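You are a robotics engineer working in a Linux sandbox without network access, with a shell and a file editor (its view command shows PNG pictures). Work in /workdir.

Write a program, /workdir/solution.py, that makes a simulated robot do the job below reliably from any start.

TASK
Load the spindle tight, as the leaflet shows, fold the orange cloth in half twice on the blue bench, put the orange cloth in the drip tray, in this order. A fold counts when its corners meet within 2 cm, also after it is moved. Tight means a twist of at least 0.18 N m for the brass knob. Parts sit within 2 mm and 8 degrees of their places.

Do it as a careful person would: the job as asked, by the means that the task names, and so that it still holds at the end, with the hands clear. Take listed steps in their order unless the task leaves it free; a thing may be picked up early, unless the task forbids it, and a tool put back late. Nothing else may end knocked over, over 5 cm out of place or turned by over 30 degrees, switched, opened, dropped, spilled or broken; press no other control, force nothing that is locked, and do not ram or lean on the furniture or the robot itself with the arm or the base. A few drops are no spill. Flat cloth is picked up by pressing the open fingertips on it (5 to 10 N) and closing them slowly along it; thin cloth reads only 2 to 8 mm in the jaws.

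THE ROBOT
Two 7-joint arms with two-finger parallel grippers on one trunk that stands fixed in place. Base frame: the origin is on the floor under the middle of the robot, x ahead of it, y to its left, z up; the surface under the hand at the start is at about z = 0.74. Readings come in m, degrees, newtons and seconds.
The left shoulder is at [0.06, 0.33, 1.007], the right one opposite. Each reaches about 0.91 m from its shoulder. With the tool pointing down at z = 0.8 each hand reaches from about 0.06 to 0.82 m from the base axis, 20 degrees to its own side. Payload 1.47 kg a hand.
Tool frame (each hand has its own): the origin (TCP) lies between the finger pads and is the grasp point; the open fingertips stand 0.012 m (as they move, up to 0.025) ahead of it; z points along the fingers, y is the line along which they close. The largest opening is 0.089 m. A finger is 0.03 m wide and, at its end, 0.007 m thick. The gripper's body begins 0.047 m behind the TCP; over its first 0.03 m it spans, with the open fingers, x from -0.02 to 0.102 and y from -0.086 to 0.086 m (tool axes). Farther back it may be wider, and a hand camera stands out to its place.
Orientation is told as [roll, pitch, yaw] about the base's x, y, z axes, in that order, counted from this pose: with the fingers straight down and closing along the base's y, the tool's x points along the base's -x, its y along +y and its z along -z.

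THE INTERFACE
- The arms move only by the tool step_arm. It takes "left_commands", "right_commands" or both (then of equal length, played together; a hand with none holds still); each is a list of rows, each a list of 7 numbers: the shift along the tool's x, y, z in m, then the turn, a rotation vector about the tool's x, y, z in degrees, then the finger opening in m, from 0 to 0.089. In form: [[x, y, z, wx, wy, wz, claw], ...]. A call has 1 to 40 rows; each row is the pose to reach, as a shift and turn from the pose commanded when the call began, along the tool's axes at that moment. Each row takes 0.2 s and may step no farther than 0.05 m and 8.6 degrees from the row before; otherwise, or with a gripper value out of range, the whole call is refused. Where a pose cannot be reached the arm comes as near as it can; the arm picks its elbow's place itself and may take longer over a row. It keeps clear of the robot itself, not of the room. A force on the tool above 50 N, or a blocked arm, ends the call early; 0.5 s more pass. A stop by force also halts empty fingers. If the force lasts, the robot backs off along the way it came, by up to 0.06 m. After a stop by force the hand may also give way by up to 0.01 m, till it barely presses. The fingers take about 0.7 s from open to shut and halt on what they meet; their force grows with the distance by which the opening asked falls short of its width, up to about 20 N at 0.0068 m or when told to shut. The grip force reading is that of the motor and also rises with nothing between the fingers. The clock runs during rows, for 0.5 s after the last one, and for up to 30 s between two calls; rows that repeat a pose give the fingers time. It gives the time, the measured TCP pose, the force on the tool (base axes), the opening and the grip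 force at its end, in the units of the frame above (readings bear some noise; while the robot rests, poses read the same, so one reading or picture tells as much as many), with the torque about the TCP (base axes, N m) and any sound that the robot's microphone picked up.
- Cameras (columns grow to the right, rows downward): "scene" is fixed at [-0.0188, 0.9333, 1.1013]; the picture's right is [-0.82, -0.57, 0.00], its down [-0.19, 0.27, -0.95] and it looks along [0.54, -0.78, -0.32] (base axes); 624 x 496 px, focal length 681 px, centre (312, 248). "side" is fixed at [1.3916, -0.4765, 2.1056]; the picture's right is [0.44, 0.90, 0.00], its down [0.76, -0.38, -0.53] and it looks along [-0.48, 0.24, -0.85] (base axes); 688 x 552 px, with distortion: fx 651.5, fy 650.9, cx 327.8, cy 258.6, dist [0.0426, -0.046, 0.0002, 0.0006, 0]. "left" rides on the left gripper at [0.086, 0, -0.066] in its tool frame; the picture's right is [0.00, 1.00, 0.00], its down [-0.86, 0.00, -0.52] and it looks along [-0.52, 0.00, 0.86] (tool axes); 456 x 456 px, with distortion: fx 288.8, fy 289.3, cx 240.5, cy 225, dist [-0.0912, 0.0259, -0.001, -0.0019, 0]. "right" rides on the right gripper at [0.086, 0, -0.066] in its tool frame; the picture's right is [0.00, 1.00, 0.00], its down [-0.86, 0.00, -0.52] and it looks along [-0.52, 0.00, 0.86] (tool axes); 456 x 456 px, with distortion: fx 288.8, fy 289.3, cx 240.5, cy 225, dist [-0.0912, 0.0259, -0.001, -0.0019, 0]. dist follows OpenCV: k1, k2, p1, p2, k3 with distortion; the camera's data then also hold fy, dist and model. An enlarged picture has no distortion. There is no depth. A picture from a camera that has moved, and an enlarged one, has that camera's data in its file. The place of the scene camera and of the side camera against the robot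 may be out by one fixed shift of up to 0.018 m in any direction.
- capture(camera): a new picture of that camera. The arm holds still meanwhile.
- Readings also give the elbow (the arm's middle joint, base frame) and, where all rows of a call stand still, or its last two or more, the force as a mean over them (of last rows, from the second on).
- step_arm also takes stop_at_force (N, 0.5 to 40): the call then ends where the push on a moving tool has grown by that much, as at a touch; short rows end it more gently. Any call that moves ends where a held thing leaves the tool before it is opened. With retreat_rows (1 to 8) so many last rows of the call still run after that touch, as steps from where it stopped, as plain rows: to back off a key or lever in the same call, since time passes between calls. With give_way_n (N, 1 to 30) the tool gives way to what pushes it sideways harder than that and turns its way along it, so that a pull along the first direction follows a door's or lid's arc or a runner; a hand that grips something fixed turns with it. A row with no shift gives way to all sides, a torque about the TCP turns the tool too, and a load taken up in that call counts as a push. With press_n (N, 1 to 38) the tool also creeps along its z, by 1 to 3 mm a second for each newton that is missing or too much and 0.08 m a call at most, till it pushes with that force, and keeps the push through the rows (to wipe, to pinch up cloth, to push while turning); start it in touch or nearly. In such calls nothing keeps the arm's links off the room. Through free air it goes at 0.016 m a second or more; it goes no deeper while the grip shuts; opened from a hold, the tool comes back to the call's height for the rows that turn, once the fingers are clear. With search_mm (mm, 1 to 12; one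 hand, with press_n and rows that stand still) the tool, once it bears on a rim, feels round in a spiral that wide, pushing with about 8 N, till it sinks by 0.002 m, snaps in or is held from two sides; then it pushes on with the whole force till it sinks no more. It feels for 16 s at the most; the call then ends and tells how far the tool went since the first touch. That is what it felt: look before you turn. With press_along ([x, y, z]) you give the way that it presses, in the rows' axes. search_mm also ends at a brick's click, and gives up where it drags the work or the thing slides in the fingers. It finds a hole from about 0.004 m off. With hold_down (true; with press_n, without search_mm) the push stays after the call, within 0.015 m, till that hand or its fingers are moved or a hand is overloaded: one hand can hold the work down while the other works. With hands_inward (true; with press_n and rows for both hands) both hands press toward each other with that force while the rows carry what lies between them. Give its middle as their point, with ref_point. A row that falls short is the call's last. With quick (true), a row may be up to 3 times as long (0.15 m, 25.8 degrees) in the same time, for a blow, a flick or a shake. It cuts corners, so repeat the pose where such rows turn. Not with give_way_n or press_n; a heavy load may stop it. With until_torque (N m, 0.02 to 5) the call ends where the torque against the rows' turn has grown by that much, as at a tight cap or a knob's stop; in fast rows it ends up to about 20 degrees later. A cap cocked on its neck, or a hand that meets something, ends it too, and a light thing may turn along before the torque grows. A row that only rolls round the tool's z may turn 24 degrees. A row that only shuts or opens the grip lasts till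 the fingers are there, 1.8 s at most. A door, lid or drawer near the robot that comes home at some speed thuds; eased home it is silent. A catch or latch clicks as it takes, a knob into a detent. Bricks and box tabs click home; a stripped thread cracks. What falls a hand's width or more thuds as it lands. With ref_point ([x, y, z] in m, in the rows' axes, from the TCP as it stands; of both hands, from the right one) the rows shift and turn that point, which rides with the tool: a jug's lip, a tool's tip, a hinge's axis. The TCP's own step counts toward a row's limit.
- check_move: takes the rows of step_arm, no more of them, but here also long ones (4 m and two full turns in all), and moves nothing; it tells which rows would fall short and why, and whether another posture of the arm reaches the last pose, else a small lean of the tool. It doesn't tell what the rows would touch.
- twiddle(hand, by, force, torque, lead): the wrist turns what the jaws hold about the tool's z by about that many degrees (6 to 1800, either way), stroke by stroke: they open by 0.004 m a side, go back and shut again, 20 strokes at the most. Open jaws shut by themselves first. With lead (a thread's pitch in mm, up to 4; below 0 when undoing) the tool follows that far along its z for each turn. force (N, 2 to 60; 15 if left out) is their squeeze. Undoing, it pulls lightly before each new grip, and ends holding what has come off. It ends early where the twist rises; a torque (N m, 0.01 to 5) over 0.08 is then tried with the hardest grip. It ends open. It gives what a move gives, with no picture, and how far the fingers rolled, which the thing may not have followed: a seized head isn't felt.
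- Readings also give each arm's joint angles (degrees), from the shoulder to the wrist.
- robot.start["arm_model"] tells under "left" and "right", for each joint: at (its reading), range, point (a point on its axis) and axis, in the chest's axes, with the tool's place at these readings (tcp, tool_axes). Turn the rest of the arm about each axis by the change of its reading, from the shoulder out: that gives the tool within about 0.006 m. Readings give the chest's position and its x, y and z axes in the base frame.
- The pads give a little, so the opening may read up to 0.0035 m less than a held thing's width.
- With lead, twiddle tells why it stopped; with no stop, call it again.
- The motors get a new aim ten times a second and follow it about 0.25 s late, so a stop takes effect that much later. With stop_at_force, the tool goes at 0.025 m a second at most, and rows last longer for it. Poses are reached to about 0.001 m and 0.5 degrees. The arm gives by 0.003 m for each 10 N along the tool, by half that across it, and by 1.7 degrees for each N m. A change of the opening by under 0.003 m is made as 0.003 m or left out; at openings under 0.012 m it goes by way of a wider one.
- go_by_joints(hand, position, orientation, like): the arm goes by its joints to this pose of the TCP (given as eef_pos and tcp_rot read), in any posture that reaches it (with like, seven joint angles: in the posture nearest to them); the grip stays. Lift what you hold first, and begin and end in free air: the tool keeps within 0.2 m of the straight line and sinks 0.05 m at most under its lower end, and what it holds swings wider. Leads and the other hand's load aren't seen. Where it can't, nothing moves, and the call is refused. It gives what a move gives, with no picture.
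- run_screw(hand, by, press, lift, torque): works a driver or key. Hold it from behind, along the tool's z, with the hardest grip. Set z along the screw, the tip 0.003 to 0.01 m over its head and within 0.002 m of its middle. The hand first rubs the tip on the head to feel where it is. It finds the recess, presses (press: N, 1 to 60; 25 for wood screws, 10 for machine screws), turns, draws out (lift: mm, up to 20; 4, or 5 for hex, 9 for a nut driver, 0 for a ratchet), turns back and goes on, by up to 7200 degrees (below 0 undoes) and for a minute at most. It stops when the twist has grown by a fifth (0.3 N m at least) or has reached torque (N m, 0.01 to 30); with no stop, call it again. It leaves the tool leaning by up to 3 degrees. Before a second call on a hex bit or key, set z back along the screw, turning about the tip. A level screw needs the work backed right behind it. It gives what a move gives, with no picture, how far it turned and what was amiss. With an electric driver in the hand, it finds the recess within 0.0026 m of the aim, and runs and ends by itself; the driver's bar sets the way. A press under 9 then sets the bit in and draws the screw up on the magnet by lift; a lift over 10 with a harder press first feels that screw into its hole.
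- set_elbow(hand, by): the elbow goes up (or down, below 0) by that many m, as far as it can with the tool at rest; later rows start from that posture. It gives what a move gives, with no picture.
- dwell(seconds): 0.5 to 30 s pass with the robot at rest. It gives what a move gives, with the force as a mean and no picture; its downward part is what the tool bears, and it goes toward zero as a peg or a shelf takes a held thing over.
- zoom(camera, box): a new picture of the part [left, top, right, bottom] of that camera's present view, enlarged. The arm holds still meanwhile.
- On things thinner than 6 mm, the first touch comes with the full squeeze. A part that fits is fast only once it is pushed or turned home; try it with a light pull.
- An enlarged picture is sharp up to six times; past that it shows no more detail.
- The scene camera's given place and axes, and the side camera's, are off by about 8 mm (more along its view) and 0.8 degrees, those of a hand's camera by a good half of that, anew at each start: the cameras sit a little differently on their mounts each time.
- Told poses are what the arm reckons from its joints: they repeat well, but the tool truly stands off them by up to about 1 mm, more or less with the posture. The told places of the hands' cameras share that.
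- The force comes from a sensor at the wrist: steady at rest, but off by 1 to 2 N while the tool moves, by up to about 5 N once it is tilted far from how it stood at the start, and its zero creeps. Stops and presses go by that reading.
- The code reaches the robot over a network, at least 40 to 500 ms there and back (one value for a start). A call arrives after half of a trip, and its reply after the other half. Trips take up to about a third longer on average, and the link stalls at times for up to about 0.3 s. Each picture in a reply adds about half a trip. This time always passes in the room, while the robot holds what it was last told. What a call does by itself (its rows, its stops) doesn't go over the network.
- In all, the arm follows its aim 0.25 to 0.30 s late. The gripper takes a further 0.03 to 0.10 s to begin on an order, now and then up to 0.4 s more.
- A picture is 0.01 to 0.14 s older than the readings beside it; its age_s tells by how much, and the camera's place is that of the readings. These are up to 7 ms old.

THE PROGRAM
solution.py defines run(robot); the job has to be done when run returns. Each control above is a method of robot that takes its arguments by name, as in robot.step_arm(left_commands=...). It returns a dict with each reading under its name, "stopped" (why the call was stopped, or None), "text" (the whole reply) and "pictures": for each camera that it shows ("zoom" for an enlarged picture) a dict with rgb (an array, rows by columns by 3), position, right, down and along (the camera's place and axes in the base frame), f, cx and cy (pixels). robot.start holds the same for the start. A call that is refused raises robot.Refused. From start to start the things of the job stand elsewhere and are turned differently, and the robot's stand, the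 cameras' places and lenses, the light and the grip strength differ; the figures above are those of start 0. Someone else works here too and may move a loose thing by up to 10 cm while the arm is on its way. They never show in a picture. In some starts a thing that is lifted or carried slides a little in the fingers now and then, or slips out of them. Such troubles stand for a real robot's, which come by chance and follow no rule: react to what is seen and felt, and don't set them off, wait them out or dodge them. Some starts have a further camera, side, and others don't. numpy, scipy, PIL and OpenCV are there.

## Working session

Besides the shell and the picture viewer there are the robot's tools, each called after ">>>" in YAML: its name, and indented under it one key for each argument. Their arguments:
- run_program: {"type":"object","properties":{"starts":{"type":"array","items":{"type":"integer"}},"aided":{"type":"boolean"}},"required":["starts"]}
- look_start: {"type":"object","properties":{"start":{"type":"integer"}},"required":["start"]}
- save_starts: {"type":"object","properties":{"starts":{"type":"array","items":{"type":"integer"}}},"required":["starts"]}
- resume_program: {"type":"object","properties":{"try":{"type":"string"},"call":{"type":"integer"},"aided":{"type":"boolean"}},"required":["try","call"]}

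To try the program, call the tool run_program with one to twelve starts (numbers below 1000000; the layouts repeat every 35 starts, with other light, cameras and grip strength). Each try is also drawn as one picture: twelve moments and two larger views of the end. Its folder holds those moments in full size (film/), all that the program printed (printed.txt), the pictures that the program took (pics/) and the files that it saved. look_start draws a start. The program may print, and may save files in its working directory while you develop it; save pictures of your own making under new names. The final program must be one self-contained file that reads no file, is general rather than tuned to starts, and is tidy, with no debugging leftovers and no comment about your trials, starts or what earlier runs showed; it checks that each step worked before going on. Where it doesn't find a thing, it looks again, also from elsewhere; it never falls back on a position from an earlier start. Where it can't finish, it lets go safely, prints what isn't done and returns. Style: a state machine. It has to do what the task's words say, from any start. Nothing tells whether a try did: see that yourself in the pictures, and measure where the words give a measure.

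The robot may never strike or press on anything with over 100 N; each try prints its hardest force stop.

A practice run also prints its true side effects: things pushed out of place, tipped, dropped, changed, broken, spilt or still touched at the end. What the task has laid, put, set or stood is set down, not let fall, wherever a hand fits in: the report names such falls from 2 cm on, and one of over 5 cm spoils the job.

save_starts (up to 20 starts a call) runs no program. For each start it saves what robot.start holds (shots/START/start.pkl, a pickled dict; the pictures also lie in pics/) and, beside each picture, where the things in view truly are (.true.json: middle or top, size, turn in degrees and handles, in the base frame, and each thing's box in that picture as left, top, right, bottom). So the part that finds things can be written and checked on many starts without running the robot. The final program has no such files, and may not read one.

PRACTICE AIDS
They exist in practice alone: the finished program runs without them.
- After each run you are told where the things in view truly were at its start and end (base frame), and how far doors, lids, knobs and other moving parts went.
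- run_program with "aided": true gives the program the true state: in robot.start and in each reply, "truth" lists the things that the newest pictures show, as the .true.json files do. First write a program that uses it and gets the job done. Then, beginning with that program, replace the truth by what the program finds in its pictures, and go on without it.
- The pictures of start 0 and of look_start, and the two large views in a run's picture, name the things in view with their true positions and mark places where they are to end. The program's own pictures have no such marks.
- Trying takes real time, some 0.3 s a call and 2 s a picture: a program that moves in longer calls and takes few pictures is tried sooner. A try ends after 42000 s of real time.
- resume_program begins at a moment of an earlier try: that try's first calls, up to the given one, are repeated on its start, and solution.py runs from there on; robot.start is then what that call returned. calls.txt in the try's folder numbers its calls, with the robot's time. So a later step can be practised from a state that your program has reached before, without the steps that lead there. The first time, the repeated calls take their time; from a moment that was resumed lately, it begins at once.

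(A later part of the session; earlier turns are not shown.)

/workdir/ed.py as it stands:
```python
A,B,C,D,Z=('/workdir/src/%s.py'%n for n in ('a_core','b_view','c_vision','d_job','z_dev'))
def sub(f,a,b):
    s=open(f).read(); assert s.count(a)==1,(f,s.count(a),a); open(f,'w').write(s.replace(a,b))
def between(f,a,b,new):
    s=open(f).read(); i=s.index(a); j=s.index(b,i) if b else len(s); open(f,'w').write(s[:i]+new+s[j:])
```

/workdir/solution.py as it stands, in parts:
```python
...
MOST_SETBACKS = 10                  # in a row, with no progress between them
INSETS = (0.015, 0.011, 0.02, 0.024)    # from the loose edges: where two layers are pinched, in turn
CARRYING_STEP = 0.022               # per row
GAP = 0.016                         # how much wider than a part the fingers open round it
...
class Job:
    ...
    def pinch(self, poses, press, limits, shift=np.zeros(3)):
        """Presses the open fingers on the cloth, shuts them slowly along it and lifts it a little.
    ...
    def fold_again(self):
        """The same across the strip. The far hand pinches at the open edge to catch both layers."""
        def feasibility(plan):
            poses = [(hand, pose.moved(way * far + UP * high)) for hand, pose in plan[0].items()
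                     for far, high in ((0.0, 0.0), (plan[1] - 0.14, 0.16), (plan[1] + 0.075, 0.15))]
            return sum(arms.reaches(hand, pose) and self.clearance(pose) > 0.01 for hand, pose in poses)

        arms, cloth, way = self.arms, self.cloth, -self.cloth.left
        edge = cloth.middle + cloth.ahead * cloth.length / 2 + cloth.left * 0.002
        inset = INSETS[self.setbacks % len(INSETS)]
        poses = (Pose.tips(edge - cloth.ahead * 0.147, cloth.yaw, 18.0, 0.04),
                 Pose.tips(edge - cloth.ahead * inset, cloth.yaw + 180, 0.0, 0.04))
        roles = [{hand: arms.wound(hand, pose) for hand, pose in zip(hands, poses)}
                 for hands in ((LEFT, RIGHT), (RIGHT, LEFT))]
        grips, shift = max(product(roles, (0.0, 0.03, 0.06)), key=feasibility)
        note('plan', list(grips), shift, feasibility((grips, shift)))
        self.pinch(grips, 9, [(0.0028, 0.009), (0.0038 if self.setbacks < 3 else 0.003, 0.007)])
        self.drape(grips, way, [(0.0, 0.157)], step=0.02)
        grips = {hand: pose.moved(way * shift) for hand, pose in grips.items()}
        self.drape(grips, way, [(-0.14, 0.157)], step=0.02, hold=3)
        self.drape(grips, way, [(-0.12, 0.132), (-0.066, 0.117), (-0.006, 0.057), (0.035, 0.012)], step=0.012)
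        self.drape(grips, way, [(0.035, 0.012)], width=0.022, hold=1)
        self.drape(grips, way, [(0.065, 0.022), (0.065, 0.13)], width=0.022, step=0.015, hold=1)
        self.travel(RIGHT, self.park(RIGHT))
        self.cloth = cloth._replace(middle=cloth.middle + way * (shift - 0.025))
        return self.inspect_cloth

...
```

```bash
cd /workdir && ./lv 079; for d in runs/079_*; do echo "${d##*start} $(grep '^pinch\|^T ' $d/dbg.txt | tr '\n' ' ' | sed 's/0\.00/./g')"; done
```

```text
1 -2.4 B5.2/0 A5.2/-1 C6.0/1 D10.0/0 [269, 262]
11 -0.7 A5.2/1 C5.9/0 D6.5/0 B5.2/-3 [253, 256]
111 -1.7 C5.3/2 A6.5/-1 B6.0/0 D4.7/3 [281, 265]
114 -1.5 B5.2/1 A5.7/1 D5.2/1 C10.4/1 [276, 262]
12 -1.3 B5.7/0 D5.9/1 C5.1/0 A4.9/1 [274, 268]
129 -2.2 C6.1/1 D5.8/-1 B4.8/0 A5.1/0 [244, 239]
138 -3.0 A5.3/2 D4.0/0 B4.8/-2 C7.1/1 [237, 232]
52 -0.8 D6.5/1 A7.1/1 B7.1/-1 C6.5/0 [255, 250]
53 -1.3 C5.3/-1 B4.8/0 D6.4/0 A4.8/-1 [240, 236]
61 -0.8 D6.3/0 C5.2/1 B5.2/-1 A6.3/-1 [271, 264]
83 -1.5 C5.3/2 D4.6/0 B5.3/0 A4.9/1 [271, 265]
84 -2.4 C5.3/0 A4.8/1 D6.0/-1 B5.5/-1 [254, 251]
A rub=0 slip [-1, -1, -1, -1, 0, 1, 1, 1, 1, 1, 1, 2] mean 0.3 left over -0.2
B rub=1 slip [-3, -2, -1, -1, -1, 0, 0, 0, 0, 0, 0, 1] mean -0.6 left over -1.8
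C press=15 slip [-1, 0, 0, 0, 0, 1, 1, 1, 1, 1, 2, 2] mean 0.7 left over 0.8
D press=15,inset=0.024 slip [-1, -1, 0, 0, 0, 0, 0, 0, 1, 1, 1, 3] mean 0.3 left over 1.0
1 pinch [.23, .23] T 3.5 [5.2, 5.2] T 11.0 [4.0, 5.2] T 3.6 [4.8, 6.0] T 3.6 [3.6, 10.8] 
11 pinch [.23, .23] T 8.8 [4.9, 5.2] T 3.6 [4.0, 5.9] T 3.7 [3.6, 6.5] T 3.6 [4.0, 5.2] 
111 pinch [.25, .25] T 3.6 [4.0, 5.3] T 8.6 [4.0, 6.5] T 3.6 [4.5, 6.0] T 3.6 [2.7, 6.7] 
114 pinch [.23, .23] T 3.7 [6.0, 5.2] T 5.1 [4.4, 5.7] T 3.7 [3.6, 6.0] T 3.7 [10.9, 10.9] 
12 pinch [.24, .24] T 3.5 [4.9, 5.7] T 3.5 [4.1, 5.9] T 3.4 [5.9, 5.9] T 5.5 [3.5, 4.9] 
129 pinch [.26, .29] T 3.7 [4.5, 6.4] T 3.6 [4.5, 6.7] T 3.5 [3.8, 4.8] T 10.3 [3.8, 5.1] 
138 pinch [.23, .23] T 4.3 [3.6, 5.3] T 3.5 [4.4, 4.4] T 3.5 [3.6, 4.8] T 3.5 [4.0, 7.1] 
52 pinch [.24, .24] T 3.4 [6.5, 6.5] T 4.2 [4.8, 7.1] T 3.4 [5.1, 7.1] T 3.4 [6.8, 6.5] 
53 pinch [.25, .28] T 3.8 [3.6, 5.3] T 3.8 [4.5, 4.8] T 3.8 [4.8, 6.4] T 5.6 [4.5, 4.8] 
61 pinch [.22, .22] T 3.6 [4.1, 6.3] T 3.5 [3.7, 5.9] T 3.5 [5.6, 5.2] T 9.3 [5.9, 6.3] 
83 pinch [.24, .28] T 3.5 [3.5, 5.3] T 3.6 [9.5, 4.6] T 3.6 [3.2, 5.3] T 10.4 [5.3, 4.9] 
84 pinch [.23, .23] T 3.4 [3.9, 5.3] T 9.0 [4.4, 6.0] T 3.4 [4.4, 6.0] T 3.4 [4.8, 5.5] 
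```

```bash
cd /workdir && for d in runs/0[3-6]*_start*; do [ -f $d/dbg.txt ] && awk -v n=${d##*/} '/fold_once/{f=1;p=""} f==1&&/^pinch/{p=$0;f=2} f==2&&/^cloth/{s=$0; sub(/.*near/,"near",s); f=3} f==3&&/^pinch/{print n, p, s, $0; f=0}' $d/dbg.txt; done | sed 's/0\.00/./g; s/pinch//g; s/far [0-9]*//' | awk '{gsub(/[][,]/,""); a=($2>$3?$2:$3); print a, $0}' | sort -rn | cut -d' ' -f2- | awk 'NR<=26{print} END{print NR}'
```

```text
038_start15  .25 .45 near 11   .47
042_start21  .43 .24 near 10   .48
031_start0  .24 .41 cloth 0.52   7. 298. 299.  .53 .53
036_start6  .36 .27 near 6   .4 .53
036_start0  .36 .36 near 7   .41 .24
034_start2  .29 .35 near 6   .51 .45
062_start81  .23 .32 near 6   .4 .56
042_start0  .31 .31 near 12   .43
055_start59  .3 .3 near 7   .41 .56
062_start80  .23 .29 near 7   .39 .57
050_start11  .23 .29 near 7   .36 .65
040_start30  .29 .24 near 8   .4 .53
040_start21  .29 .24 near 7   .36 .24
039_start21  .24 .29 near 7   .48 .32
038_start0  .24 .29 near 12   0.0113
062_start84  .28 .23 near 8   .53 .53
062_start83  .24 .28 near 7   .49 .59
038_start16  .25 .28 near 12   .64
062_start78  .24 .27 near 8   .36 .52
056_start93  .27 .27 near 7   .39 0.0109
055_start52  .24 .27 near 8   .54 .51
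050_start7  .27 .23 near 8   .34 .3
062_start86  .26 .26 near 6   .35 .64
050_start2  .26 .26 near 8   .32 .51
062_start79  .25 .25 near 7   .36 .58
062_start72  .25 .25 near 7   .37 .47
78
```

```bash
cd /workdir && for d in runs/079_*; do echo "${d##*start} $(grep '^C ' $d/dbg.txt)"; done; cat dev/gen_res2.py | head -30; tail -3 runs/063_start114/calls.txt | cut -c1-200; ls runs/063_start114
```

```text
1 C [[13.0, 150.2, -1.0], [-15.0, -145.8, -1.0], [-12.0, -146.8, 1.0], [14.0, 142.2, 1.0]]
11 C [[11.2, 150.0, -1.0], [-11.8, -147.0, -1.0], [-10.8, -147.0, 1.0], [11.2, 144.0, 1.0]]
111 C [[11.2, 150.0, -1.0], [-12.8, -147.0, -1.0], [-9.8, -147.0, 1.0], [11.2, 144.0, 1.0]]
114 C [[21.5, 149.2, -1.0], [-22.5, -145.8, -1.0], [-21.5, -145.8, 1.0], [22.5, 142.2, 1.0]]
12 C [[11.5, 150.2, -1.0], [-12.5, -146.8, -1.0], [-10.5, -146.8, 1.0], [11.5, 143.2, 1.0]]
129 C [[7.5, 150.0, -1.0], [-9.5, -147.0, -1.0], [-6.5, -146.0, 1.0], [8.5, 143.0, 1.0]]
138 C [[-2.0, 150.2, -1.0], [-1.0, -146.8, -1.0], [2.0, -146.8, 1.0], [1.0, 143.2, 1.0]]
52 C [[-12.0, 149.8, -1.0], [11.0, -147.2, -1.0], [12.0, -146.2, 1.0], [-11.0, 143.8, 1.0]]
53 C [[35.2, 146.8, -1.0], [-35.7, -143.2, -1.0], [-34.7, -143.2, 1.0], [35.2, 139.7, 1.0]]
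61 C [[-9.0, 150.8, -1.0], [8.0, -147.2, -1.0], [9.0, -147.2, 1.0], [-8.0, 143.8, 1.0]]
83 C [[21.5, 148.8, -1.0], [-22.5, -145.2, -1.0], [-20.5, -146.2, 1.0], [21.5, 142.8, 1.0]]
84 C [[-5.2, 150.2, -1.0], [2.8, -146.8, -1.0], [5.8, -146.8, 1.0], [-3.2, 143.2, 1.0]]
"""gen_res2 RUN...: resume hook for runs of the final build (calibration rebuilt from the saved pictures)."""
import sys,glob,json,os,numpy as np,cv2
G={'__name__':'s'}; exec(open('/tmp/final_v1.py').read(),G); globals().update({k:v for k,v in G.items() if not k.startswith('__')})
def pic(f):
    p=json.load(open(f[:-4]+'.json')); p['rgb']=cv2.imread(f)[...,::-1].copy(); return p
def ground(v,z):
    h,w=v.picture['rgb'].shape[:2]; r=v.axes@[*((np.array([w/2,h/2])-v.middle)/v.focal),1]; return at(v.centre+r*(z-v.centre[2])/r[2],BENCH)
T={}
for r in sys.argv[1:]:
    calls=[l.split() for l in open(f'runs/{r}/calls.txt') if l[0].isdigit()]
    shots=[c for c in calls if c[3] in('capture','zoom')]; files=[f for f in sorted(glob.glob(f'runs/{r}/pics/*.png')) if '/000_' not in f]
    assert len(shots)==len(files),(len(shots),len(files)); n=[int(c[0]) for c in shots]
    i=next(i for i in range(1,len(n)) if all(n[k]-n[k-1]==3 and shots[k][3]=='zoom' for k in range(i,i+5))); j=i
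    while n[j]-n[j-1] in(3,4) and shots[j][3]=='zoom': j+=1
    best=None; kind=identify(View(pic(files[i]),np.zeros(6)),ground(View(pic(files[i]),np.zeros(6)),BENCH+.01)).kind
    S=[]
    for f in files[i:j]:
        v=View(pic(f),np.zeros(6)); t=find_standing(v,kind,ground(v,BENCH+.01),0.025); S.append((v,t.place+UP*kind.height))
    e=Eyes(None); e.calibrate(LEFT,S); fix=e.fix[LEFT]
    z=max(k for k in range(len(n)) if shots[k][3]=='zoom'); v=View(pic(files[z]),fix); sp=ground(v,BENCH+.004)
    for k in range(z+1,len(n)):
        v=View(pic(files[k]),fix)
        if 'left' in files[k] and v.centre[2]>1.1:
            c=find_cloth(v,at(v.centre,BENCH),0.004)
            if c and c.measures(.5,1): break
    call=calls[n[k]-2]; assert int(call[0])==n[k]-1
    T[float(call[1])]=(fix.tolist(),sp[:2].tolist(),c.middle[:2].tolist()); print(r,call,kind.name,j-i,np.round(fix*1000,1),sp.round(3),np.round(c.middle,3),np.round(c[1:],3))
old={}
if os.path.exists('src/s_res.py'): exec(open('src/s_res.py').readline(),old)
s=open('src/s_res.py').read().split('\n',1)[1]; open('src/s_res.py','w').write(f'RES_ = {dict(old["RES_"],**{})|T}\n'+s)
625 1387.3 s step_arm
626 1391.1 s step_arm
627 1391.5 s capture
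calls.txt
film
film.png
pics
printed.txt
solution.py
```

```bash
cd /workdir && python3 - <<'E'
from ed import *
sub(D,'''INSETS = (0.015, 0.011, 0.02, 0.024)    # from the loose edges: where two layers are pinched, in turn
''','''# The ways to pinch two layers at their loose edges, in turn: how far in, how hard, the least opening.
EDGE_PINCHES = ((0.015, 9, 0.0038), (0.026, 15, 0.0035), (0.015, 18, 0.0036), (0.028, 15, 0.003))
''')
sub(D,'''cloth.left * 0.002
        inset = INSETS[self.setbacks % len(INSETS)]
''','''cloth.left * 0.0033
        inset, press, least = EDGE_PINCHES[self.setbacks % len(EDGE_PINCHES)]
''')
sub(D,'''        self.pinch(grips, 9, [(0.0028, 0.009), (0.0038 if self.setbacks < 3 else 0.003, 0.007)])''','''        self.pinch(grips, press, [(0.0026, 0.009), (least, 0.008)])''')
E
./fin; python3 /tmp/unused.py; diff /tmp/final_v1.py solution.py; cp solution.py keep/final_v2.py
```

```text
8161fc2c8c7133ccb2a1dbe5953e0fed  solution.py
1463 solution.py
unused ['_', '__init__']
undefined set()
112
738c738,739
< INSETS = (0.015, 0.011, 0.02, 0.024)    # from the loose edges: where two layers are pinched, in turn
---
> # The ways to pinch two layers at their loose edges, in turn: how far in, how hard, the least opening.
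> EDGE_PINCHES = ((0.015, 9, 0.0038), (0.026, 15, 0.0035), (0.015, 18, 0.0036), (0.028, 15, 0.003))
1312a1314,1320
>     def rub(self, goals, press):
>         """Slides the pressed fingers along the cloth. The hands rock a little, for an even pace."""
>         paths = {hand: [self.arms.aim[hand].toward(goal, row / 12)._replace(yaw=goal.yaw + 0.4 * (row % 2))
>                         for row in range(1, 13)] for hand, goal in goals.items()}
>         if self.arms.play(paths, hold=2, press_n=press):
>             self.arms.play({hand: [goal] for hand, goal in goals.items()}, hold=2)
> 
1330,1331c1338
<         if arms.play({hand: [shut[hand]] for hand in poses}, ramp=12, hold=2, press_n=press):
<             arms.play({hand: [shut[hand]] for hand in poses}, hold=2)
---
>         self.rub(shut, press)
1381,1382c1388,1389
<         edge = cloth.middle + cloth.ahead * cloth.length / 2 + cloth.left * 0.002
<         inset = INSETS[self.setbacks % len(INSETS)]
---
>         edge = cloth.middle + cloth.ahead * cloth.length / 2 + cloth.left * 0.0033
>         inset, press, least = EDGE_PINCHES[self.setbacks % len(EDGE_PINCHES)]
1388c1395
<         self.pinch(grips, 9, [(0.0028, 0.009), (0.0038 if self.setbacks < 3 else 0.003, 0.007)])
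---
>         self.pinch(grips, press, [(0.0026, 0.009), (least, 0.008)])
```

>>> run_program:
  starts: [316,319,322,325,328,331,334,337,340,343,346,349]

```text
start 316: the program ran to its end; ended at 864 s after 352 calls; force stops 0; side effects: none; picture: runs/080_start316/film.png
truly, at the start (base frame, m): dipping spindle middle [0.522, 0.353, 0.795], turned 2.0 degrees; white spacer middle [0.336, 0.17, 0.747], turned -94.0 degrees; large stator middle [0.546, 0.117, 0.75], turned 91.0 degrees; white spacer middle [0.568, 0.232, 0.747], turned -135.0 degrees; medium stator middle [0.338, 0.302, 0.748], turned 107.0 degrees; white spacer middle [0.568, 0.186, 0.747], turned 140.0 degrees; small stator middle [0.482, 0.198, 0.747], turned -11.0 degrees; brass knob middle [0.38, 0.07, 0.751], turned -130.0 degrees; orange cloth middle [0.428, -0.146, 0.741], its own corners [[0.296, 0.014, 0.741], [0.265, -0.273, 0.741], [0.561, -0.305, 0.741], [0.588, -0.023, 0.741]], 100% lying open; blue bench top [0.55, -0.1, 0.74], turned -90.0 degrees; drip tray top [0.444, -0.431, 0.744], turned -88.0 degrees; drip tray middle [0.444, -0.431, 0.75], turned -88.0 degrees; leaflet middle [0.757, 0.189, 0.873], turned -96.0 degrees
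truly, at the end (base frame, m): dipping spindle middle [0.519, 0.358, 0.795], turned 3.0 degrees; white spacer middle [0.518, 0.357, 0.82], turned -96.0 degrees; large stator middle [0.518, 0.358, 0.772], turned 92.0 degrees; white spacer middle [0.518, 0.358, 0.755], turned -34.0 degrees; medium stator middle [0.519, 0.358, 0.804], turned 109.0 degrees; white spacer middle [0.519, 0.358, 0.789], turned 141.0 degrees; small stator middle [0.519, 0.358, 0.834], turned -18.0 degrees; brass knob middle [0.519, 0.358, 0.853], turned 140.0 degrees; orange cloth middle [0.448, -0.435, 0.748], its own corners [[0.512, -0.359, 0.748], [0.51, -0.359, 0.746], [0.514, -0.368, 0.745], [0.519, -0.369, 0.75]], 27% lying open; blue bench top [0.55, -0.1, 0.74], turned -90.0 degrees; drip tray top [0.444, -0.431, 0.744], turned -88.0 degrees; drip tray middle [0.444, -0.431, 0.75], turned -88.0 degrees
calibrate: the small stator is not where it was
fold_again: the fingers did not catch all the layers of the cloth
stow: the fingers did not catch all the layers of the cloth
The spindle is loaded tight and the folded cloth lies in the drip tray.

start 319: the program ran to its end; ended at 638 s after 298 calls; force stops 0; side effects: none; picture: runs/080_start319/film.png
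truly, at the start (base frame, m): dipping spindle middle [0.346, 0.17, 0.795], turned 110.0 degrees; white spacer middle [0.237, 0.098, 0.747], turned -141.0 degrees; large stator middle [0.476, 0.114, 0.75], turned -16.0 degrees; white spacer middle [0.404, 0.028, 0.747], turned -97.0 degrees; medium stator middle [0.463, 0.275, 0.748], turned -55.0 degrees; white spacer middle [0.546, 0.055, 0.747], turned -29.0 degrees; small stator middle [0.283, 0.263, 0.747], turned -148.0 degrees; brass knob middle [0.47, 0.214, 0.751], turned 57.0 degrees; orange cloth middle [0.379, -0.179, 0.741], its own corners [[0.224, -0.042, 0.741], [0.237, -0.33, 0.741], [0.535, -0.316, 0.741], [0.518, -0.033, 0.741]], 100% lying open; blue bench top [0.55, -0.15, 0.74], turned -90.0 degrees; drip tray top [0.43, -0.535, 0.744], turned -71.0 degrees; leaflet middle [0.738, 0.141, 0.873], turned -87.0 degrees; drip tray middle [0.43, -0.535, 0.75], turned -71.0 degrees
truly, at the end (base frame, m): dipping spindle middle [0.35, 0.171, 0.795], turned 118.0 degrees; white spacer middle [0.351, 0.171, 0.755], turned -134.0 degrees; large stator middle [0.351, 0.171, 0.772], turned -11.0 degrees; white spacer middle [0.351, 0.171, 0.789], turned -94.0 degrees; medium stator middle [0.351, 0.172, 0.804], turned -53.0 degrees; white spacer middle [0.351, 0.171, 0.82], turned -30.0 degrees; small stator middle [0.351, 0.171, 0.834], turned -152.0 degrees; brass knob middle [0.35, 0.171, 0.853], turned 1.0 degrees; orange cloth middle [0.436, -0.54, 0.748], its own corners [[0.48, -0.45, 0.748], [0.477, -0.451, 0.747], [0.481, -0.457, 0.745], [0.478, -0.453, 0.75]], 26% lying open; blue bench top [0.55, -0.15, 0.74], turned -90.0 degrees; drip tray top [0.43, -0.535, 0.744], turned -71.0 degrees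; drip tray middle [0.43, -0.535, 0.75], turned -71.0 degrees
The spindle is loaded tight and the folded cloth lies in the drip tray.

start 322: the program ran to its end; ended at 596 s after 293 calls; force stops 0; side effects: none; picture: runs/080_start322/film.png
truly, at the start (base frame, m): dipping spindle middle [0.499, 0.163, 0.795], turned -7.0 degrees; white spacer middle [0.421, 0.426, 0.747], turned -90.0 degrees; large stator middle [0.613, 0.157, 0.75], turned -47.0 degrees; white spacer middle [0.367, 0.436, 0.747], turned -107.0 degrees; medium stator middle [0.432, 0.353, 0.748], turned 52.0 degrees; white spacer middle [0.553, 0.239, 0.747], turned -25.0 degrees; small stator middle [0.504, 0.276, 0.747], turned -84.0 degrees; brass knob middle [0.339, 0.141, 0.751], turned -92.0 degrees; orange cloth middle [0.542, -0.066, 0.741], its own corners [[0.383, 0.067, 0.741], [0.404, -0.221, 0.741], [0.701, -0.199, 0.741], [0.677, 0.083, 0.741]], 100% lying open; blue bench top [0.65, -0.05, 0.74], turned -90.0 degrees; drip tray top [0.497, -0.378, 0.744], turned -91.0 degrees; drip tray middle [0.497, -0.378, 0.75], turned -91.0 degrees
truly, at the end (base frame, m): dipping spindle middle [0.499, 0.166, 0.795], turned -6.0 degrees; white spacer middle [0.499, 0.166, 0.789], turned -87.0 degrees; large stator middle [0.499, 0.167, 0.772], turned -45.0 degrees; white spacer middle [0.499, 0.166, 0.82], turned -104.0 degrees; medium stator middle [0.499, 0.167, 0.804], turned 59.0 degrees; white spacer middle [0.499, 0.167, 0.755], turned -21.0 degrees; small stator middle [0.498, 0.166, 0.834], turned -76.0 degrees; brass knob middle [0.499, 0.166, 0.853], turned -46.0 degrees; orange cloth middle [0.495, -0.385, 0.748], its own corners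 [[0.566, -0.314, 0.748], [0.563, -0.315, 0.747], [0.565, -0.322, 0.745], [0.563, -0.318, 0.75]], 26% lying open; blue bench top [0.65, -0.05, 0.74], turned -90.0 degrees; drip tray top [0.497, -0.378, 0.744], turned -91.0 degrees; drip tray middle [0.497, -0.378, 0.75], turned -91.0 degrees
The spindle is loaded tight and the folded cloth lies in the drip tray.

start 325: the program ran to its end; ended at 606 s after 289 calls; force stops 0; side effects: none; picture: runs/080_start325/film.png
truly, at the start (base frame, m): dipping spindle middle [0.512, 0.092, 0.795], turned 5.0 degrees; white spacer middle [0.487, 0.429, 0.747], turned -30.0 degrees; large stator middle [0.527, 0.356, 0.75], turned 94.0 degrees; white spacer middle [0.418, 0.199, 0.747], turned 179.0 degrees; medium stator middle [0.665, 0.217, 0.748], turned -137.0 degrees; white spacer middle [0.578, 0.076, 0.747], turned 177.0 degrees; small stator middle [0.622, 0.289, 0.747], turned -6.0 degrees; brass knob middle [0.665, 0.111, 0.751], turned 67.0 degrees; orange cloth middle [0.6, -0.112, 0.741], its own corners [[0.434, 0.013, 0.741], [0.472, -0.276, 0.741], [0.766, -0.237, 0.741], [0.727, 0.044, 0.741]], 100% lying open; blue bench top [0.7, -0.1, 0.74], turned -90.0 degrees; drip tray top [0.54, -0.395, 0.744], turned -75.0 degrees; drip tray middle [0.54, -0.395, 0.75], turned -75.0 degrees
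truly, at the end (base frame, m): dipping spindle middle [0.521, 0.098, 0.795], turned 11.0 degrees; white spacer middle [0.521, 0.098, 0.82], turned -33.0 degrees; large stator middle [0.521, 0.098, 0.772], turned 97.0 degrees; white spacer middle [0.521, 0.098, 0.789], turned 174.0 degrees; medium stator middle [0.521, 0.098, 0.804], turned -131.0 degrees; white spacer middle [0.52, 0.098, 0.755], turned -179.0 degrees; small stator middle [0.521, 0.098, 0.834], turned -12.0 degrees; brass knob middle [0.521, 0.098, 0.853], turned 73.0 degrees; orange cloth middle [0.544, -0.397, 0.747], its own corners [[0.595, -0.311, 0.748], [0.594, -0.313, 0.746], [0.599, -0.319, 0.745], [0.593, -0.314, 0.75]], 26% lying open; blue bench top [0.7, -0.1, 0.74], turned -90.0 degrees; drip tray top [0.54, -0.395, 0.744], turned -75.0 degrees; drip tray middle [0.54, -0.395, 0.75], turned -75.0 degrees
The spindle is loaded tight and the folded cloth lies in the drip tray.

start 328: the program ran to its end; ended at 659 s after 310 calls; force stops 0; side effects: none; picture: runs/080_start328/film.png
truly, at the start (base frame, m): dipping spindle middle [0.447, 0.276, 0.795], turned 151.0 degrees; white spacer middle [0.467, 0.374, 0.747], turned -138.0 degrees; large stator middle [0.618, 0.401, 0.75], turned -42.0 degrees; white spacer middle [0.349, 0.121, 0.747], turned -111.0 degrees; medium stator middle [0.41, 0.485, 0.748], turned 115.0 degrees; white spacer middle [0.63, 0.31, 0.747], turned 86.0 degrees; small stator middle [0.372, 0.392, 0.747], turned 37.0 degrees; brass knob middle [0.614, 0.508, 0.751], turned -74.0 degrees; orange cloth middle [0.549, 0.045, 0.741], its own corners [[0.439, 0.221, 0.741], [0.37, -0.06, 0.741], [0.66, -0.131, 0.741], [0.724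, 0.146, 0.741]], 100% lying open; blue bench top [0.65, 0.05, 0.74], turned -90.0 degrees; drip tray top [0.55, -0.312, 0.744], turned -82.0 degrees; drip tray middle [0.55, -0.312, 0.75], turned -82.0 degrees
truly, at the end (base frame, m): dipping spindle middle [0.446, 0.28, 0.795], turned 151.0 degrees; white spacer middle [0.445, 0.281, 0.755], turned -154.0 degrees; large stator middle [0.445, 0.28, 0.772], turned -40.0 degrees; white spacer middle [0.445, 0.28, 0.789], turned -110.0 degrees; medium stator middle [0.445, 0.28, 0.804], turned 109.0 degrees; white spacer middle [0.446, 0.281, 0.82], turned 79.0 degrees; small stator middle [0.446, 0.28, 0.834], turned 35.0 degrees; brass knob middle [0.446, 0.28, 0.853], turned -107.0 degrees; orange cloth middle [0.554, -0.317, 0.748], its own corners [[0.612, -0.234, 0.749], [0.608, -0.236, 0.747], [0.615, -0.245, 0.745], [0.61, -0.238, 0.751]], 26% lying open; blue bench top [0.65, 0.05, 0.74], turned -90.0 degrees; drip tray top [0.55, -0.312, 0.744], turned -82.0 degrees; drip tray middle [0.55, -0.312, 0.75], turned -82.0 degrees
thread: the spacer has left the fingers
The spindle is loaded tight and the folded cloth lies in the drip tray.

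start 331: the program ran to its end; ended at 635 s after 286 calls; force stops 0; side effects: none; picture: runs/080_start331/film.png
truly, at the start (base frame, m): dipping spindle middle [0.672, 0.194, 0.795], turned -51.0 degrees; white spacer middle [0.644, 0.287, 0.747], turned 118.0 degrees; large stator middle [0.409, 0.466, 0.75], turned 166.0 degrees; white spacer middle [0.547, 0.31, 0.747], turned -93.0 degrees; medium stator middle [0.438, 0.255, 0.748], turned 54.0 degrees; white spacer middle [0.331, 0.331, 0.747], turned 52.0 degrees; small stator middle [0.426, 0.127, 0.747], turned -173.0 degrees; brass knob middle [0.537, 0.231, 0.751], turned -108.0 degrees; orange cloth middle [0.511, -0.033, 0.741], its own corners [[0.386, 0.13, 0.751], [0.345, -0.157, 0.741], [0.64, -0.195, 0.741], [0.673, 0.087, 0.741]], 99% lying open; blue bench top [0.65, -0.05, 0.74], turned -90.0 degrees; drip tray top [0.564, -0.416, 0.744], turned -102.0 degrees
truly, at the end (base frame, m): dipping spindle middle [0.676, 0.195, 0.795], turned -47.0 degrees; white spacer middle [0.677, 0.196, 0.755], turned 143.0 degrees; large stator middle [0.676, 0.196, 0.772], turned 174.0 degrees; white spacer middle [0.676, 0.195, 0.789], turned -86.0 degrees; medium stator middle [0.676, 0.195, 0.804], turned 58.0 degrees; white spacer middle [0.677, 0.195, 0.82], turned 48.0 degrees; small stator middle [0.677, 0.195, 0.834], turned -167.0 degrees; brass knob middle [0.676, 0.195, 0.853], turned -158.0 degrees; orange cloth middle [0.569, -0.421, 0.747], its own corners [[0.651, -0.363, 0.749], [0.647, -0.361, 0.747], [0.649, -0.372, 0.745], [0.648, -0.366, 0.75]], 26% lying open; blue bench top [0.65, -0.05, 0.74], turned -90.0 degrees; drip tray top [0.564, -0.416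, 0.744], turned -102.0 degrees; drip tray middle [0.564, -0.416, 0.75], turned -102.0 degrees
The spindle is loaded tight and the folded cloth lies in the drip tray.

start 334: the program ran to its end; ended at 672 s after 302 calls; force stops 0; side effects: none; picture: runs/080_start334/film.png
truly, at the start (base frame, m): dipping spindle middle [0.552, 0.345, 0.795], turned -31.0 degrees; white spacer middle [0.428, 0.45, 0.747], turned -173.0 degrees; large stator middle [0.554, 0.221, 0.75], turned 4.0 degrees; white spacer middle [0.427, 0.33, 0.747], turned 79.0 degrees; medium stator middle [0.512, 0.141, 0.748], turned 178.0 degrees; white spacer middle [0.399, 0.29, 0.747], turned 179.0 degrees; small stator middle [0.394, 0.194, 0.747], turned -18.0 degrees; brass knob middle [0.389, 0.139, 0.751], turned 68.0 degrees; orange cloth middle [0.556, -0.073, 0.741], its own corners [[0.41, 0.074, 0.741], [0.405, -0.215, 0.741], [0.703, -0.22, 0.741], [0.704, 0.064, 0.741]], 100% lying open; blue bench top [0.65, -0.05, 0.74], turned -90.0 degrees; drip tray top [0.508, -0.403, 0.744], turned -87.0 degrees; leaflet middle [0.844, 0.235, 0.873], turned -99.0 degrees
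truly, at the end (base frame, m): dipping spindle middle [0.556, 0.351, 0.795], turned -24.0 degrees; white spacer middle [0.556, 0.35, 0.82], turned -173.0 degrees; large stator middle [0.556, 0.35, 0.772], turned 10.0 degrees; white spacer middle [0.556, 0.351, 0.755], turned 85.0 degrees; medium stator middle [0.556, 0.35, 0.804], turned 180.0 degrees; white spacer middle [0.556, 0.351, 0.789], turned -171.0 degrees; small stator middle [0.556, 0.351, 0.834], turned -18.0 degrees; brass knob middle [0.556, 0.351, 0.853], turned 33.0 degrees; orange cloth middle [0.511, -0.403, 0.748], its own corners [[0.578, -0.326, 0.747], [0.573, -0.327, 0.746], [0.577, -0.335, 0.745], [0.582, -0.34, 0.75]], 27% lying open; blue bench top [0.65, -0.05, 0.74], turned -90.0 degrees; drip tray top [0.508, -0.403, 0.744], turned -87.0 degrees; drip tray middle [0.508, -0.403, 0.75], turned -87.0 degrees
fold_again: the fingers did not catch all the layers of the cloth
The spindle is loaded tight and the folded cloth lies in the drip tray.

start 337: the program ran to its end; ended at 606 s after 304 calls; force stops 0; side effects: none; picture: runs/080_start337/film.png
truly, at the start (base frame, m): dipping spindle middle [0.547, 0.163, 0.795], turned 127.0 degrees; white spacer middle [0.293, 0.134, 0.747], turned 157.0 degrees; large stator middle [0.435, 0.251, 0.75], turned 37.0 degrees; white spacer middle [0.311, 0.342, 0.747], turned -157.0 degrees; medium stator middle [0.41, 0.432, 0.748], turned -137.0 degrees; white spacer middle [0.296, 0.297, 0.747], turned 125.0 degrees; small stator middle [0.343, 0.286, 0.747], turned -171.0 degrees; brass knob middle [0.601, 0.269, 0.751], turned 178.0 degrees; orange cloth middle [0.42, -0.075, 0.741], its own corners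 [[0.244, 0.035, 0.741], [0.305, -0.247, 0.741], [0.596, -0.184, 0.741], [0.533, 0.092, 0.741]], 100% lying open; blue bench top [0.55, -0.05, 0.74], turned -90.0 degrees; drip tray top [0.478, -0.426, 0.744], turned -107.0 degrees
truly, at the end (base frame, m): dipping spindle middle [0.55, 0.164, 0.795], turned 127.0 degrees; white spacer middle [0.55, 0.164, 0.755], turned 136.0 degrees; large stator middle [0.55, 0.164, 0.772], turned 36.0 degrees; white spacer middle [0.55, 0.164, 0.82], turned -69.0 degrees; medium stator middle [0.55, 0.164, 0.804], turned -139.0 degrees; white spacer middle [0.55, 0.164, 0.789], turned 122.0 degrees; small stator middle [0.55, 0.163, 0.834], turned -172.0 degrees; brass knob middle [0.55, 0.164, 0.853], turned -17.0 degrees; orange cloth middle [0.478, -0.423, 0.747], its own corners [[0.567, -0.375, 0.748], [0.565, -0.376, 0.746], [0.564, -0.384, 0.745], [0.562, -0.379, 0.75]], 26% lying open; blue bench top [0.55, -0.05, 0.74], turned -90.0 degrees; drip tray top [0.478, -0.426, 0.744], turned -107.0 degrees; drip tray middle [0.478, -0.426, 0.75], turned -107.0 degrees
thread: stopped in row 5 (left hand): the held thing left the tool; the commanded pose is now the measured one
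The spindle is loaded tight and the folded cloth lies in the drip tray.

start 340: the program ran to its end; ended at 647 s after 314 calls; force stops 0; side effects: none; picture: runs/080_start340/film.png
truly, at the start (base frame, m): dipping spindle middle [0.316, 0.334, 0.795], turned 141.0 degrees; white spacer middle [0.283, 0.144, 0.747], turned -84.0 degrees; large stator middle [0.577, 0.213, 0.75], turned 83.0 degrees; white spacer middle [0.454, 0.249, 0.747], turned -151.0 degrees; medium stator middle [0.541, 0.134, 0.748], turned 93.0 degrees; white spacer middle [0.341, 0.084, 0.747], turned 148.0 degrees; small stator middle [0.521, 0.395, 0.747], turned 19.0 degrees; brass knob middle [0.258, 0.248, 0.751], turned -110.0 degrees; orange cloth middle [0.416, -0.115, 0.741], its own corners [[0.303, 0.059, 0.741], [0.239, -0.222, 0.741], [0.529, -0.289, 0.741], [0.589, -0.012, 0.741]], 100% lying open; blue bench top [0.55, -0.1, 0.74], turned -90.0 degrees; drip tray top [0.498, -0.488, 0.744], turned -116.0 degrees; leaflet middle [0.753, 0.234, 0.873], turned -91.0 degrees
truly, at the end (base frame, m): dipping spindle middle [0.322, 0.337, 0.795], turned 145.0 degrees; white spacer middle [0.322, 0.338, 0.789], turned -79.0 degrees; large stator middle [0.322, 0.338, 0.772], turned 97.0 degrees; white spacer middle [0.322, 0.338, 0.755], turned -160.0 degrees; medium stator middle [0.322, 0.337, 0.804], turned 97.0 degrees; white spacer middle [0.322, 0.337, 0.82], turned 153.0 degrees; small stator middle [0.322, 0.337, 0.834], turned 19.0 degrees; brass knob middle [0.322, 0.337, 0.853], turned 159.0 degrees; orange cloth middle [0.503, -0.491, 0.748], its own corners [[0.596, -0.453, 0.748], [0.592, -0.451, 0.747], [0.592, -0.458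, 0.745], [0.592, -0.455, 0.75]], 27% lying open; blue bench top [0.55, -0.1, 0.74], turned -90.0 degrees; drip tray top [0.498, -0.488, 0.744], turned -116.0 degrees; drip tray middle [0.498, -0.488, 0.75], turned -116.0 degrees
The spindle is loaded tight and the folded cloth lies in the drip tray.

start 343: the program ran to its end; ended at 562 s after 433 calls; force stops 0; side effects: none; picture: runs/080_start343/film.png
truly, at the start (base frame, m): dipping spindle middle [0.468, 0.16, 0.795], turned -137.0 degrees; white spacer middle [0.455, 0.373, 0.747], turned -92.0 degrees; large stator middle [0.364, 0.342, 0.75], turned -133.0 degrees; white spacer middle [0.392, 0.241, 0.747], turned 40.0 degrees; medium stator middle [0.563, 0.316, 0.748], turned -68.0 degrees; white spacer middle [0.253, 0.128, 0.747], turned 50.0 degrees; small stator middle [0.566, 0.452, 0.747], turned -155.0 degrees; brass knob middle [0.27, 0.24, 0.751], turned -23.0 degrees; orange cloth middle [0.426, -0.094, 0.741], its own corners [[0.264, 0.036, 0.741], [0.291, -0.252, 0.741], [0.588, -0.224, 0.741], [0.558, 0.058, 0.741]], 100% lying open; blue bench top [0.55, -0.05, 0.74], turned -90.0 degrees; drip tray top [0.461, -0.418, 0.744], turned -124.0 degrees; leaflet middle [0.719, 0.276, 0.873], turned -87.0 degrees
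truly, at the end (base frame, m): dipping spindle middle [0.468, 0.161, 0.795], turned -137.0 degrees; white spacer middle [0.468, 0.162, 0.789], turned 74.0 degrees; large stator middle [0.468, 0.162, 0.772], turned -132.0 degrees; white spacer middle [0.468, 0.162, 0.755], turned 39.0 degrees; medium stator middle [0.468, 0.161, 0.804], turned -69.0 degrees; white spacer middle [0.468, 0.161, 0.82], turned 46.0 degrees; small stator middle [0.468, 0.161, 0.834], turned -154.0 degrees; brass knob middle [0.4, 0.276, 0.753], turned 82.0 degrees; orange cloth middle [0.426, -0.094, 0.741], its own corners [[0.264, 0.036, 0.741], [0.291, -0.252, 0.741], [0.588, -0.224, 0.741], [0.558, 0.058, 0.741]], 100% lying open; blue bench top [0.55, -0.05, 0.74], turned -90.0 degrees; drip tray top [0.461, -0.418, 0.744], turned -124.0 degrees; leaflet middle [0.719, 0.276, 0.873], turned -87.0 degrees; drip tray middle [0.461, -0.418, 0.75], turned -124.0 degrees
lift_off: stopped in row 7 (left hand): the held thing left the tool; the commanded pose is now the measured one
lift_off: stopped in row 6 (left hand): the held thing left the tool; the commanded pose is now the measured one
lift_off: stopped in row 6 (left hand): the held thing left the tool; the commanded pose is now the measured one
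put_down: stopped in row 7 (left hand): the held thing left the tool; the commanded pose is now the measured one
Not done: the spindle is not loaded tight; the cloth is not folded twice; the cloth is not in the drip tray.

start 346: the program ran to its end; ended at 613 s after 282 calls; force stops 0; side effects: none; picture: runs/080_start346/film.png
truly, at the start (base frame, m): dipping spindle middle [0.373, 0.436, 0.795], turned 19.0 degrees; white spacer middle [0.583, 0.433, 0.747], turned 55.0 degrees; large stator middle [0.527, 0.159, 0.75], turned -33.0 degrees; white spacer middle [0.526, 0.266, 0.747], turned 124.0 degrees; medium stator middle [0.519, 0.378, 0.748], turned -105.0 degrees; white spacer middle [0.676, 0.103, 0.747], turned -177.0 degrees; small stator middle [0.466, 0.265, 0.747], turned 48.0 degrees; brass knob middle [0.579, 0.311, 0.751], turned 109.0 degrees; orange cloth middle [0.56, -0.088, 0.741], its own corners [[0.388, 0.027, 0.741], [0.44, -0.256, 0.741], [0.733, -0.203, 0.741], [0.679, 0.075, 0.741]], 100% lying open; blue bench top [0.65, -0.05, 0.74], turned -90.0 degrees; drip tray top [0.509, -0.398, 0.744], turned -64.0 degrees; drip tray middle [0.509, -0.398, 0.75], turned -64.0 degrees
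truly, at the end (base frame, m): dipping spindle middle [0.375, 0.437, 0.795], turned 20.0 degrees; white spacer middle [0.375, 0.437, 0.755], turned 56.0 degrees; large stator middle [0.375, 0.437, 0.772], turned -32.0 degrees; white spacer middle [0.375, 0.437, 0.789], turned 129.0 degrees; medium stator middle [0.375, 0.437, 0.804], turned -110.0 degrees; white spacer middle [0.375, 0.437, 0.82], turned -171.0 degrees; small stator middle [0.375, 0.437, 0.834], turned 47.0 degrees; brass knob middle [0.375, 0.437, 0.853], turned -164.0 degrees; orange cloth middle [0.516, -0.4, 0.747], its own corners [[0.55, -0.306, 0.748], [0.547, -0.308, 0.746], [0.554, -0.314, 0.745], [0.549, -0.31, 0.75]], 27% lying open; blue bench top [0.65, -0.05, 0.74], turned -90.0 degrees; drip tray top [0.509, -0.398, 0.744], turned -64.0 degrees; drip tray middle [0.509, -0.398, 0.75], turned -64.0 degrees
The spindle is loaded tight and the folded cloth lies in the drip tray.

start 349: the program ran to its end; ended at 720 s after 302 calls; force stops 0; side effects: none; picture: runs/080_start349/film.png
truly, at the start (base frame, m): dipping spindle middle [0.431, 0.261, 0.795], turned -48.0 degrees; white spacer middle [0.606, 0.191, 0.747], turned -63.0 degrees; large stator middle [0.618, 0.249, 0.75], turned 170.0 degrees; white spacer middle [0.348, 0.228, 0.747], turned 137.0 degrees; medium stator middle [0.495, 0.386, 0.748], turned -151.0 degrees; white spacer middle [0.471, 0.136, 0.747], turned -30.0 degrees; small stator middle [0.398, 0.147, 0.747], turned 155.0 degrees; brass knob middle [0.608, 0.146, 0.751], turned -106.0 degrees; orange cloth middle [0.49, -0.078, 0.741], its own corners [[0.329, 0.052, 0.741], [0.355, -0.235, 0.741], [0.652, -0.208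, 0.741], [0.623, 0.074, 0.741]], 100% lying open; blue bench top [0.65, -0.05, 0.74], turned -90.0 degrees; drip tray top [0.59, -0.376, 0.744], turned -72.0 degrees
truly, at the end (base frame, m): dipping spindle middle [0.436, 0.267, 0.795], turned -36.0 degrees; white spacer middle [0.436, 0.267, 0.82], turned -58.0 degrees; large stator middle [0.436, 0.267, 0.772], turned 174.0 degrees; white spacer middle [0.436, 0.267, 0.755], turned 149.0 degrees; medium stator middle [0.436, 0.267, 0.804], turned -145.0 degrees; white spacer middle [0.436, 0.267, 0.789], turned 76.0 degrees; small stator middle [0.436, 0.267, 0.834], turned 153.0 degrees; brass knob middle [0.436, 0.267, 0.853], turned 163.0 degrees; orange cloth middle [0.588, -0.385, 0.748], its own corners [[0.631, -0.294, 0.748], [0.628, -0.296, 0.746], [0.632, -0.301, 0.745], [0.629, -0.297, 0.75]], 26% lying open; blue bench top [0.65, -0.05, 0.74], turned -90.0 degrees; drip tray top [0.59, -0.376, 0.744], turned -72.0 degrees; drip tray middle [0.59, -0.376, 0.75], turned -72.0 degrees
fetch: the spacer is not where it was
The spindle is loaded tight and the folded cloth lies in the drip tray.
```

View /workdir/runs/080_start343/film.png

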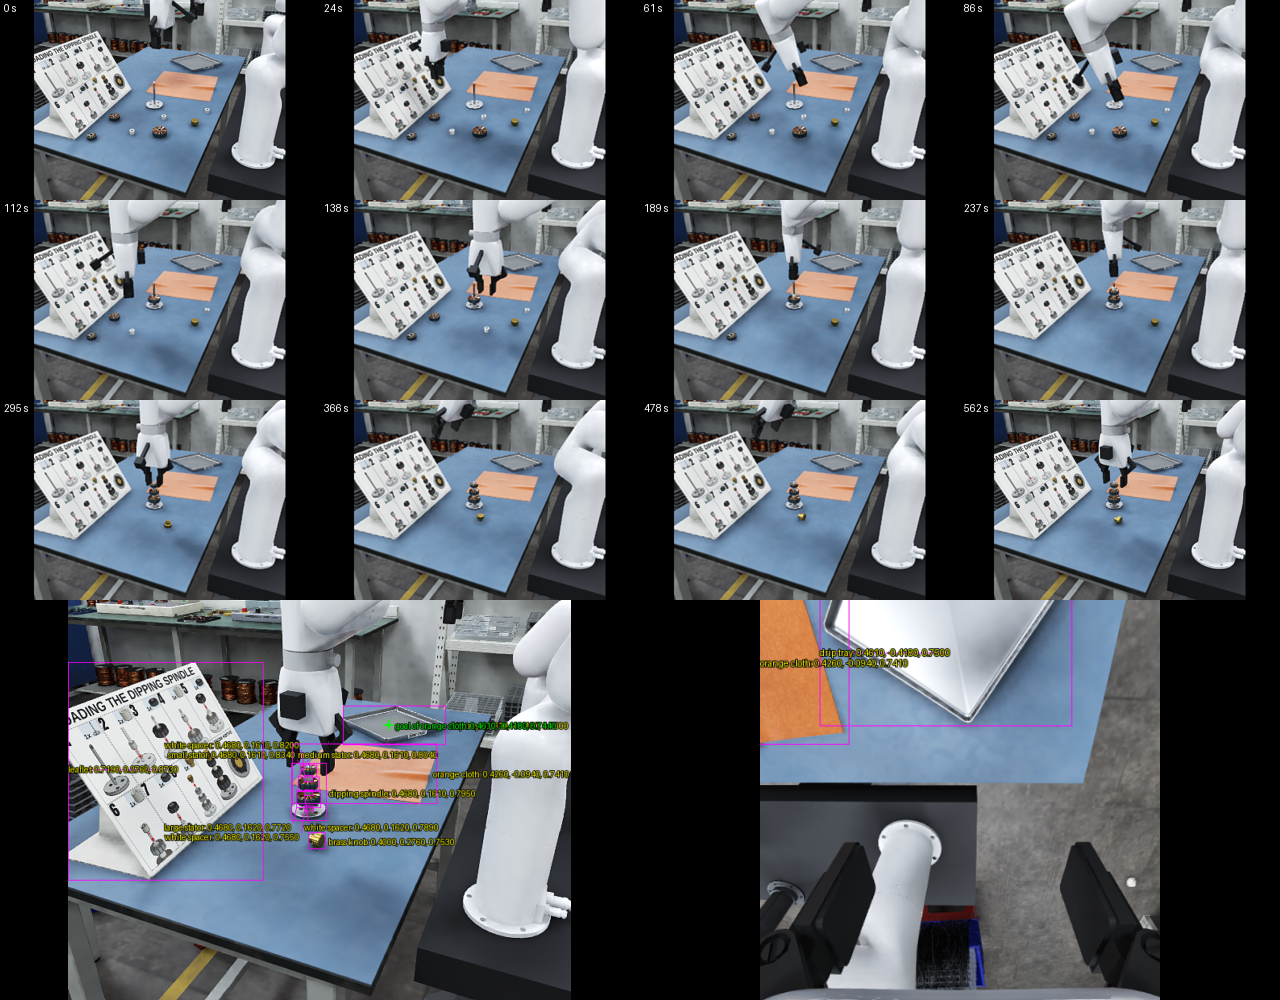

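```bash
cd /workdir; cat runs/080_start343/printed.txt | cut -c1-100; awk 'NR>1{printf "%s:%s:%s ", $1, int($2), substr($4,1,2)}' runs/080_start343/calls.txt | tr ' ' '\n' | awk -F: '$1>165' | awk -F: '{if($3!=p){printf "%s@%s%s ", $1,$2,$3}; p=$3}'; echo; ls runs/080_start343/pics/*.png | wc -l; cat /tmp/m.py
```

```text
lift_off: stopped in row 7 (left hand): the held thing left the tool; the commanded pose is now the 
lift_off: stopped in row 6 (left hand): the held thing left the tool; the commanded pose is now the 
lift_off: stopped in row 6 (left hand): the held thing left the tool; the commanded pose is now the 
put_down: stopped in row 7 (left hand): the held thing left the tool; the commanded pose is now the 
Not done: the spindle is not loaded tight; the cloth is not folded twice; the cloth is not in the dr
166@214st 167@214zo 168@215st 173@221zo 174@224st 175@224zo 176@226st 178@227zo 179@228st 186@239zo 187@240st 192@245zo 193@248st 194@248zo 195@250st 197@251zo 198@252st 210@268se 211@270st 213@274ca 214@275zo 216@279st 217@279zo 218@281st 220@282zo 221@283st 230@293se 231@295st 233@299ca 234@300zo 235@302st 236@302ca 237@302zo 238@307st 239@307zo 240@309st 242@310zo 243@311st 255@327se 256@329st 258@333ca 259@334zo 261@339st 262@339zo 263@340st 265@341zo 266@342st 278@360se 279@362st 281@365ca 282@366zo 284@369st 285@369zo 286@370st 288@371zo 289@372st 298@383se 299@385st 301@387ca 302@388zo 304@393st 305@393zo 306@395st 308@396zo 309@397st 317@407se 318@408st 320@413ca 321@414zo 322@416st 323@416ca 324@416zo 325@421st 326@421zo 327@423st 329@424zo 330@425st 342@442se 343@444st 345@448ca 346@449zo 348@451st 349@451zo 350@453st 352@454zo 353@455st 365@472se 366@474st 368@478ca 369@479zo 371@483st 372@483zo 373@485st 375@486zo 376@487st 387@501se 388@503st 390@507ca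 391@508zo 393@512st 394@512zo 395@514st 397@515zo 398@516st 410@531se 411@533st 413@537ca 414@538zo 416@542st 417@542zo 418@544st 420@545zo 421@546st 432@560se 433@561st 
119
import sys,cv2,numpy as np,glob
def crop(f):
    im=cv2.imread(f); b,g,r=[im[...,i].astype(int) for i in range(3)]
    m=((r>b*1.8)&(r>g*1.35)&(r>90)).astype(np.uint8); n,l,s,c=cv2.connectedComponentsWithStats(m); k=1+s[1:,4].argmax(); x,y=c[k].astype(int)
    im=cv2.copyMakeBorder(im,130,130,130,130,0); im=im[y:y+260,x:x+260]; im=cv2.resize(im,None,fx=1.25,fy=1.25,interpolation=cv2.INTER_CUBIC)
    cv2.putText(im,f.split('/')[1][-3:]+' '+f.split('/')[-1][:-4],(3,14),0,0.5,(255,255,255),1); return im
fs=[]
for a in sys.argv[1:]:
    r,ns=a.split(':'); fs+=[glob.glob(f'runs/{r}/pics/{n}_*.png')[0] for n in ns.split(',')]
ims=[crop(f) for f in fs]
while len(ims)%4: ims.append(ims[0]*0)
cv2.imwrite('v.png',np.vstack([np.hstack(ims[i:i+4]) for i in range(0,len(ims),4)]))
```

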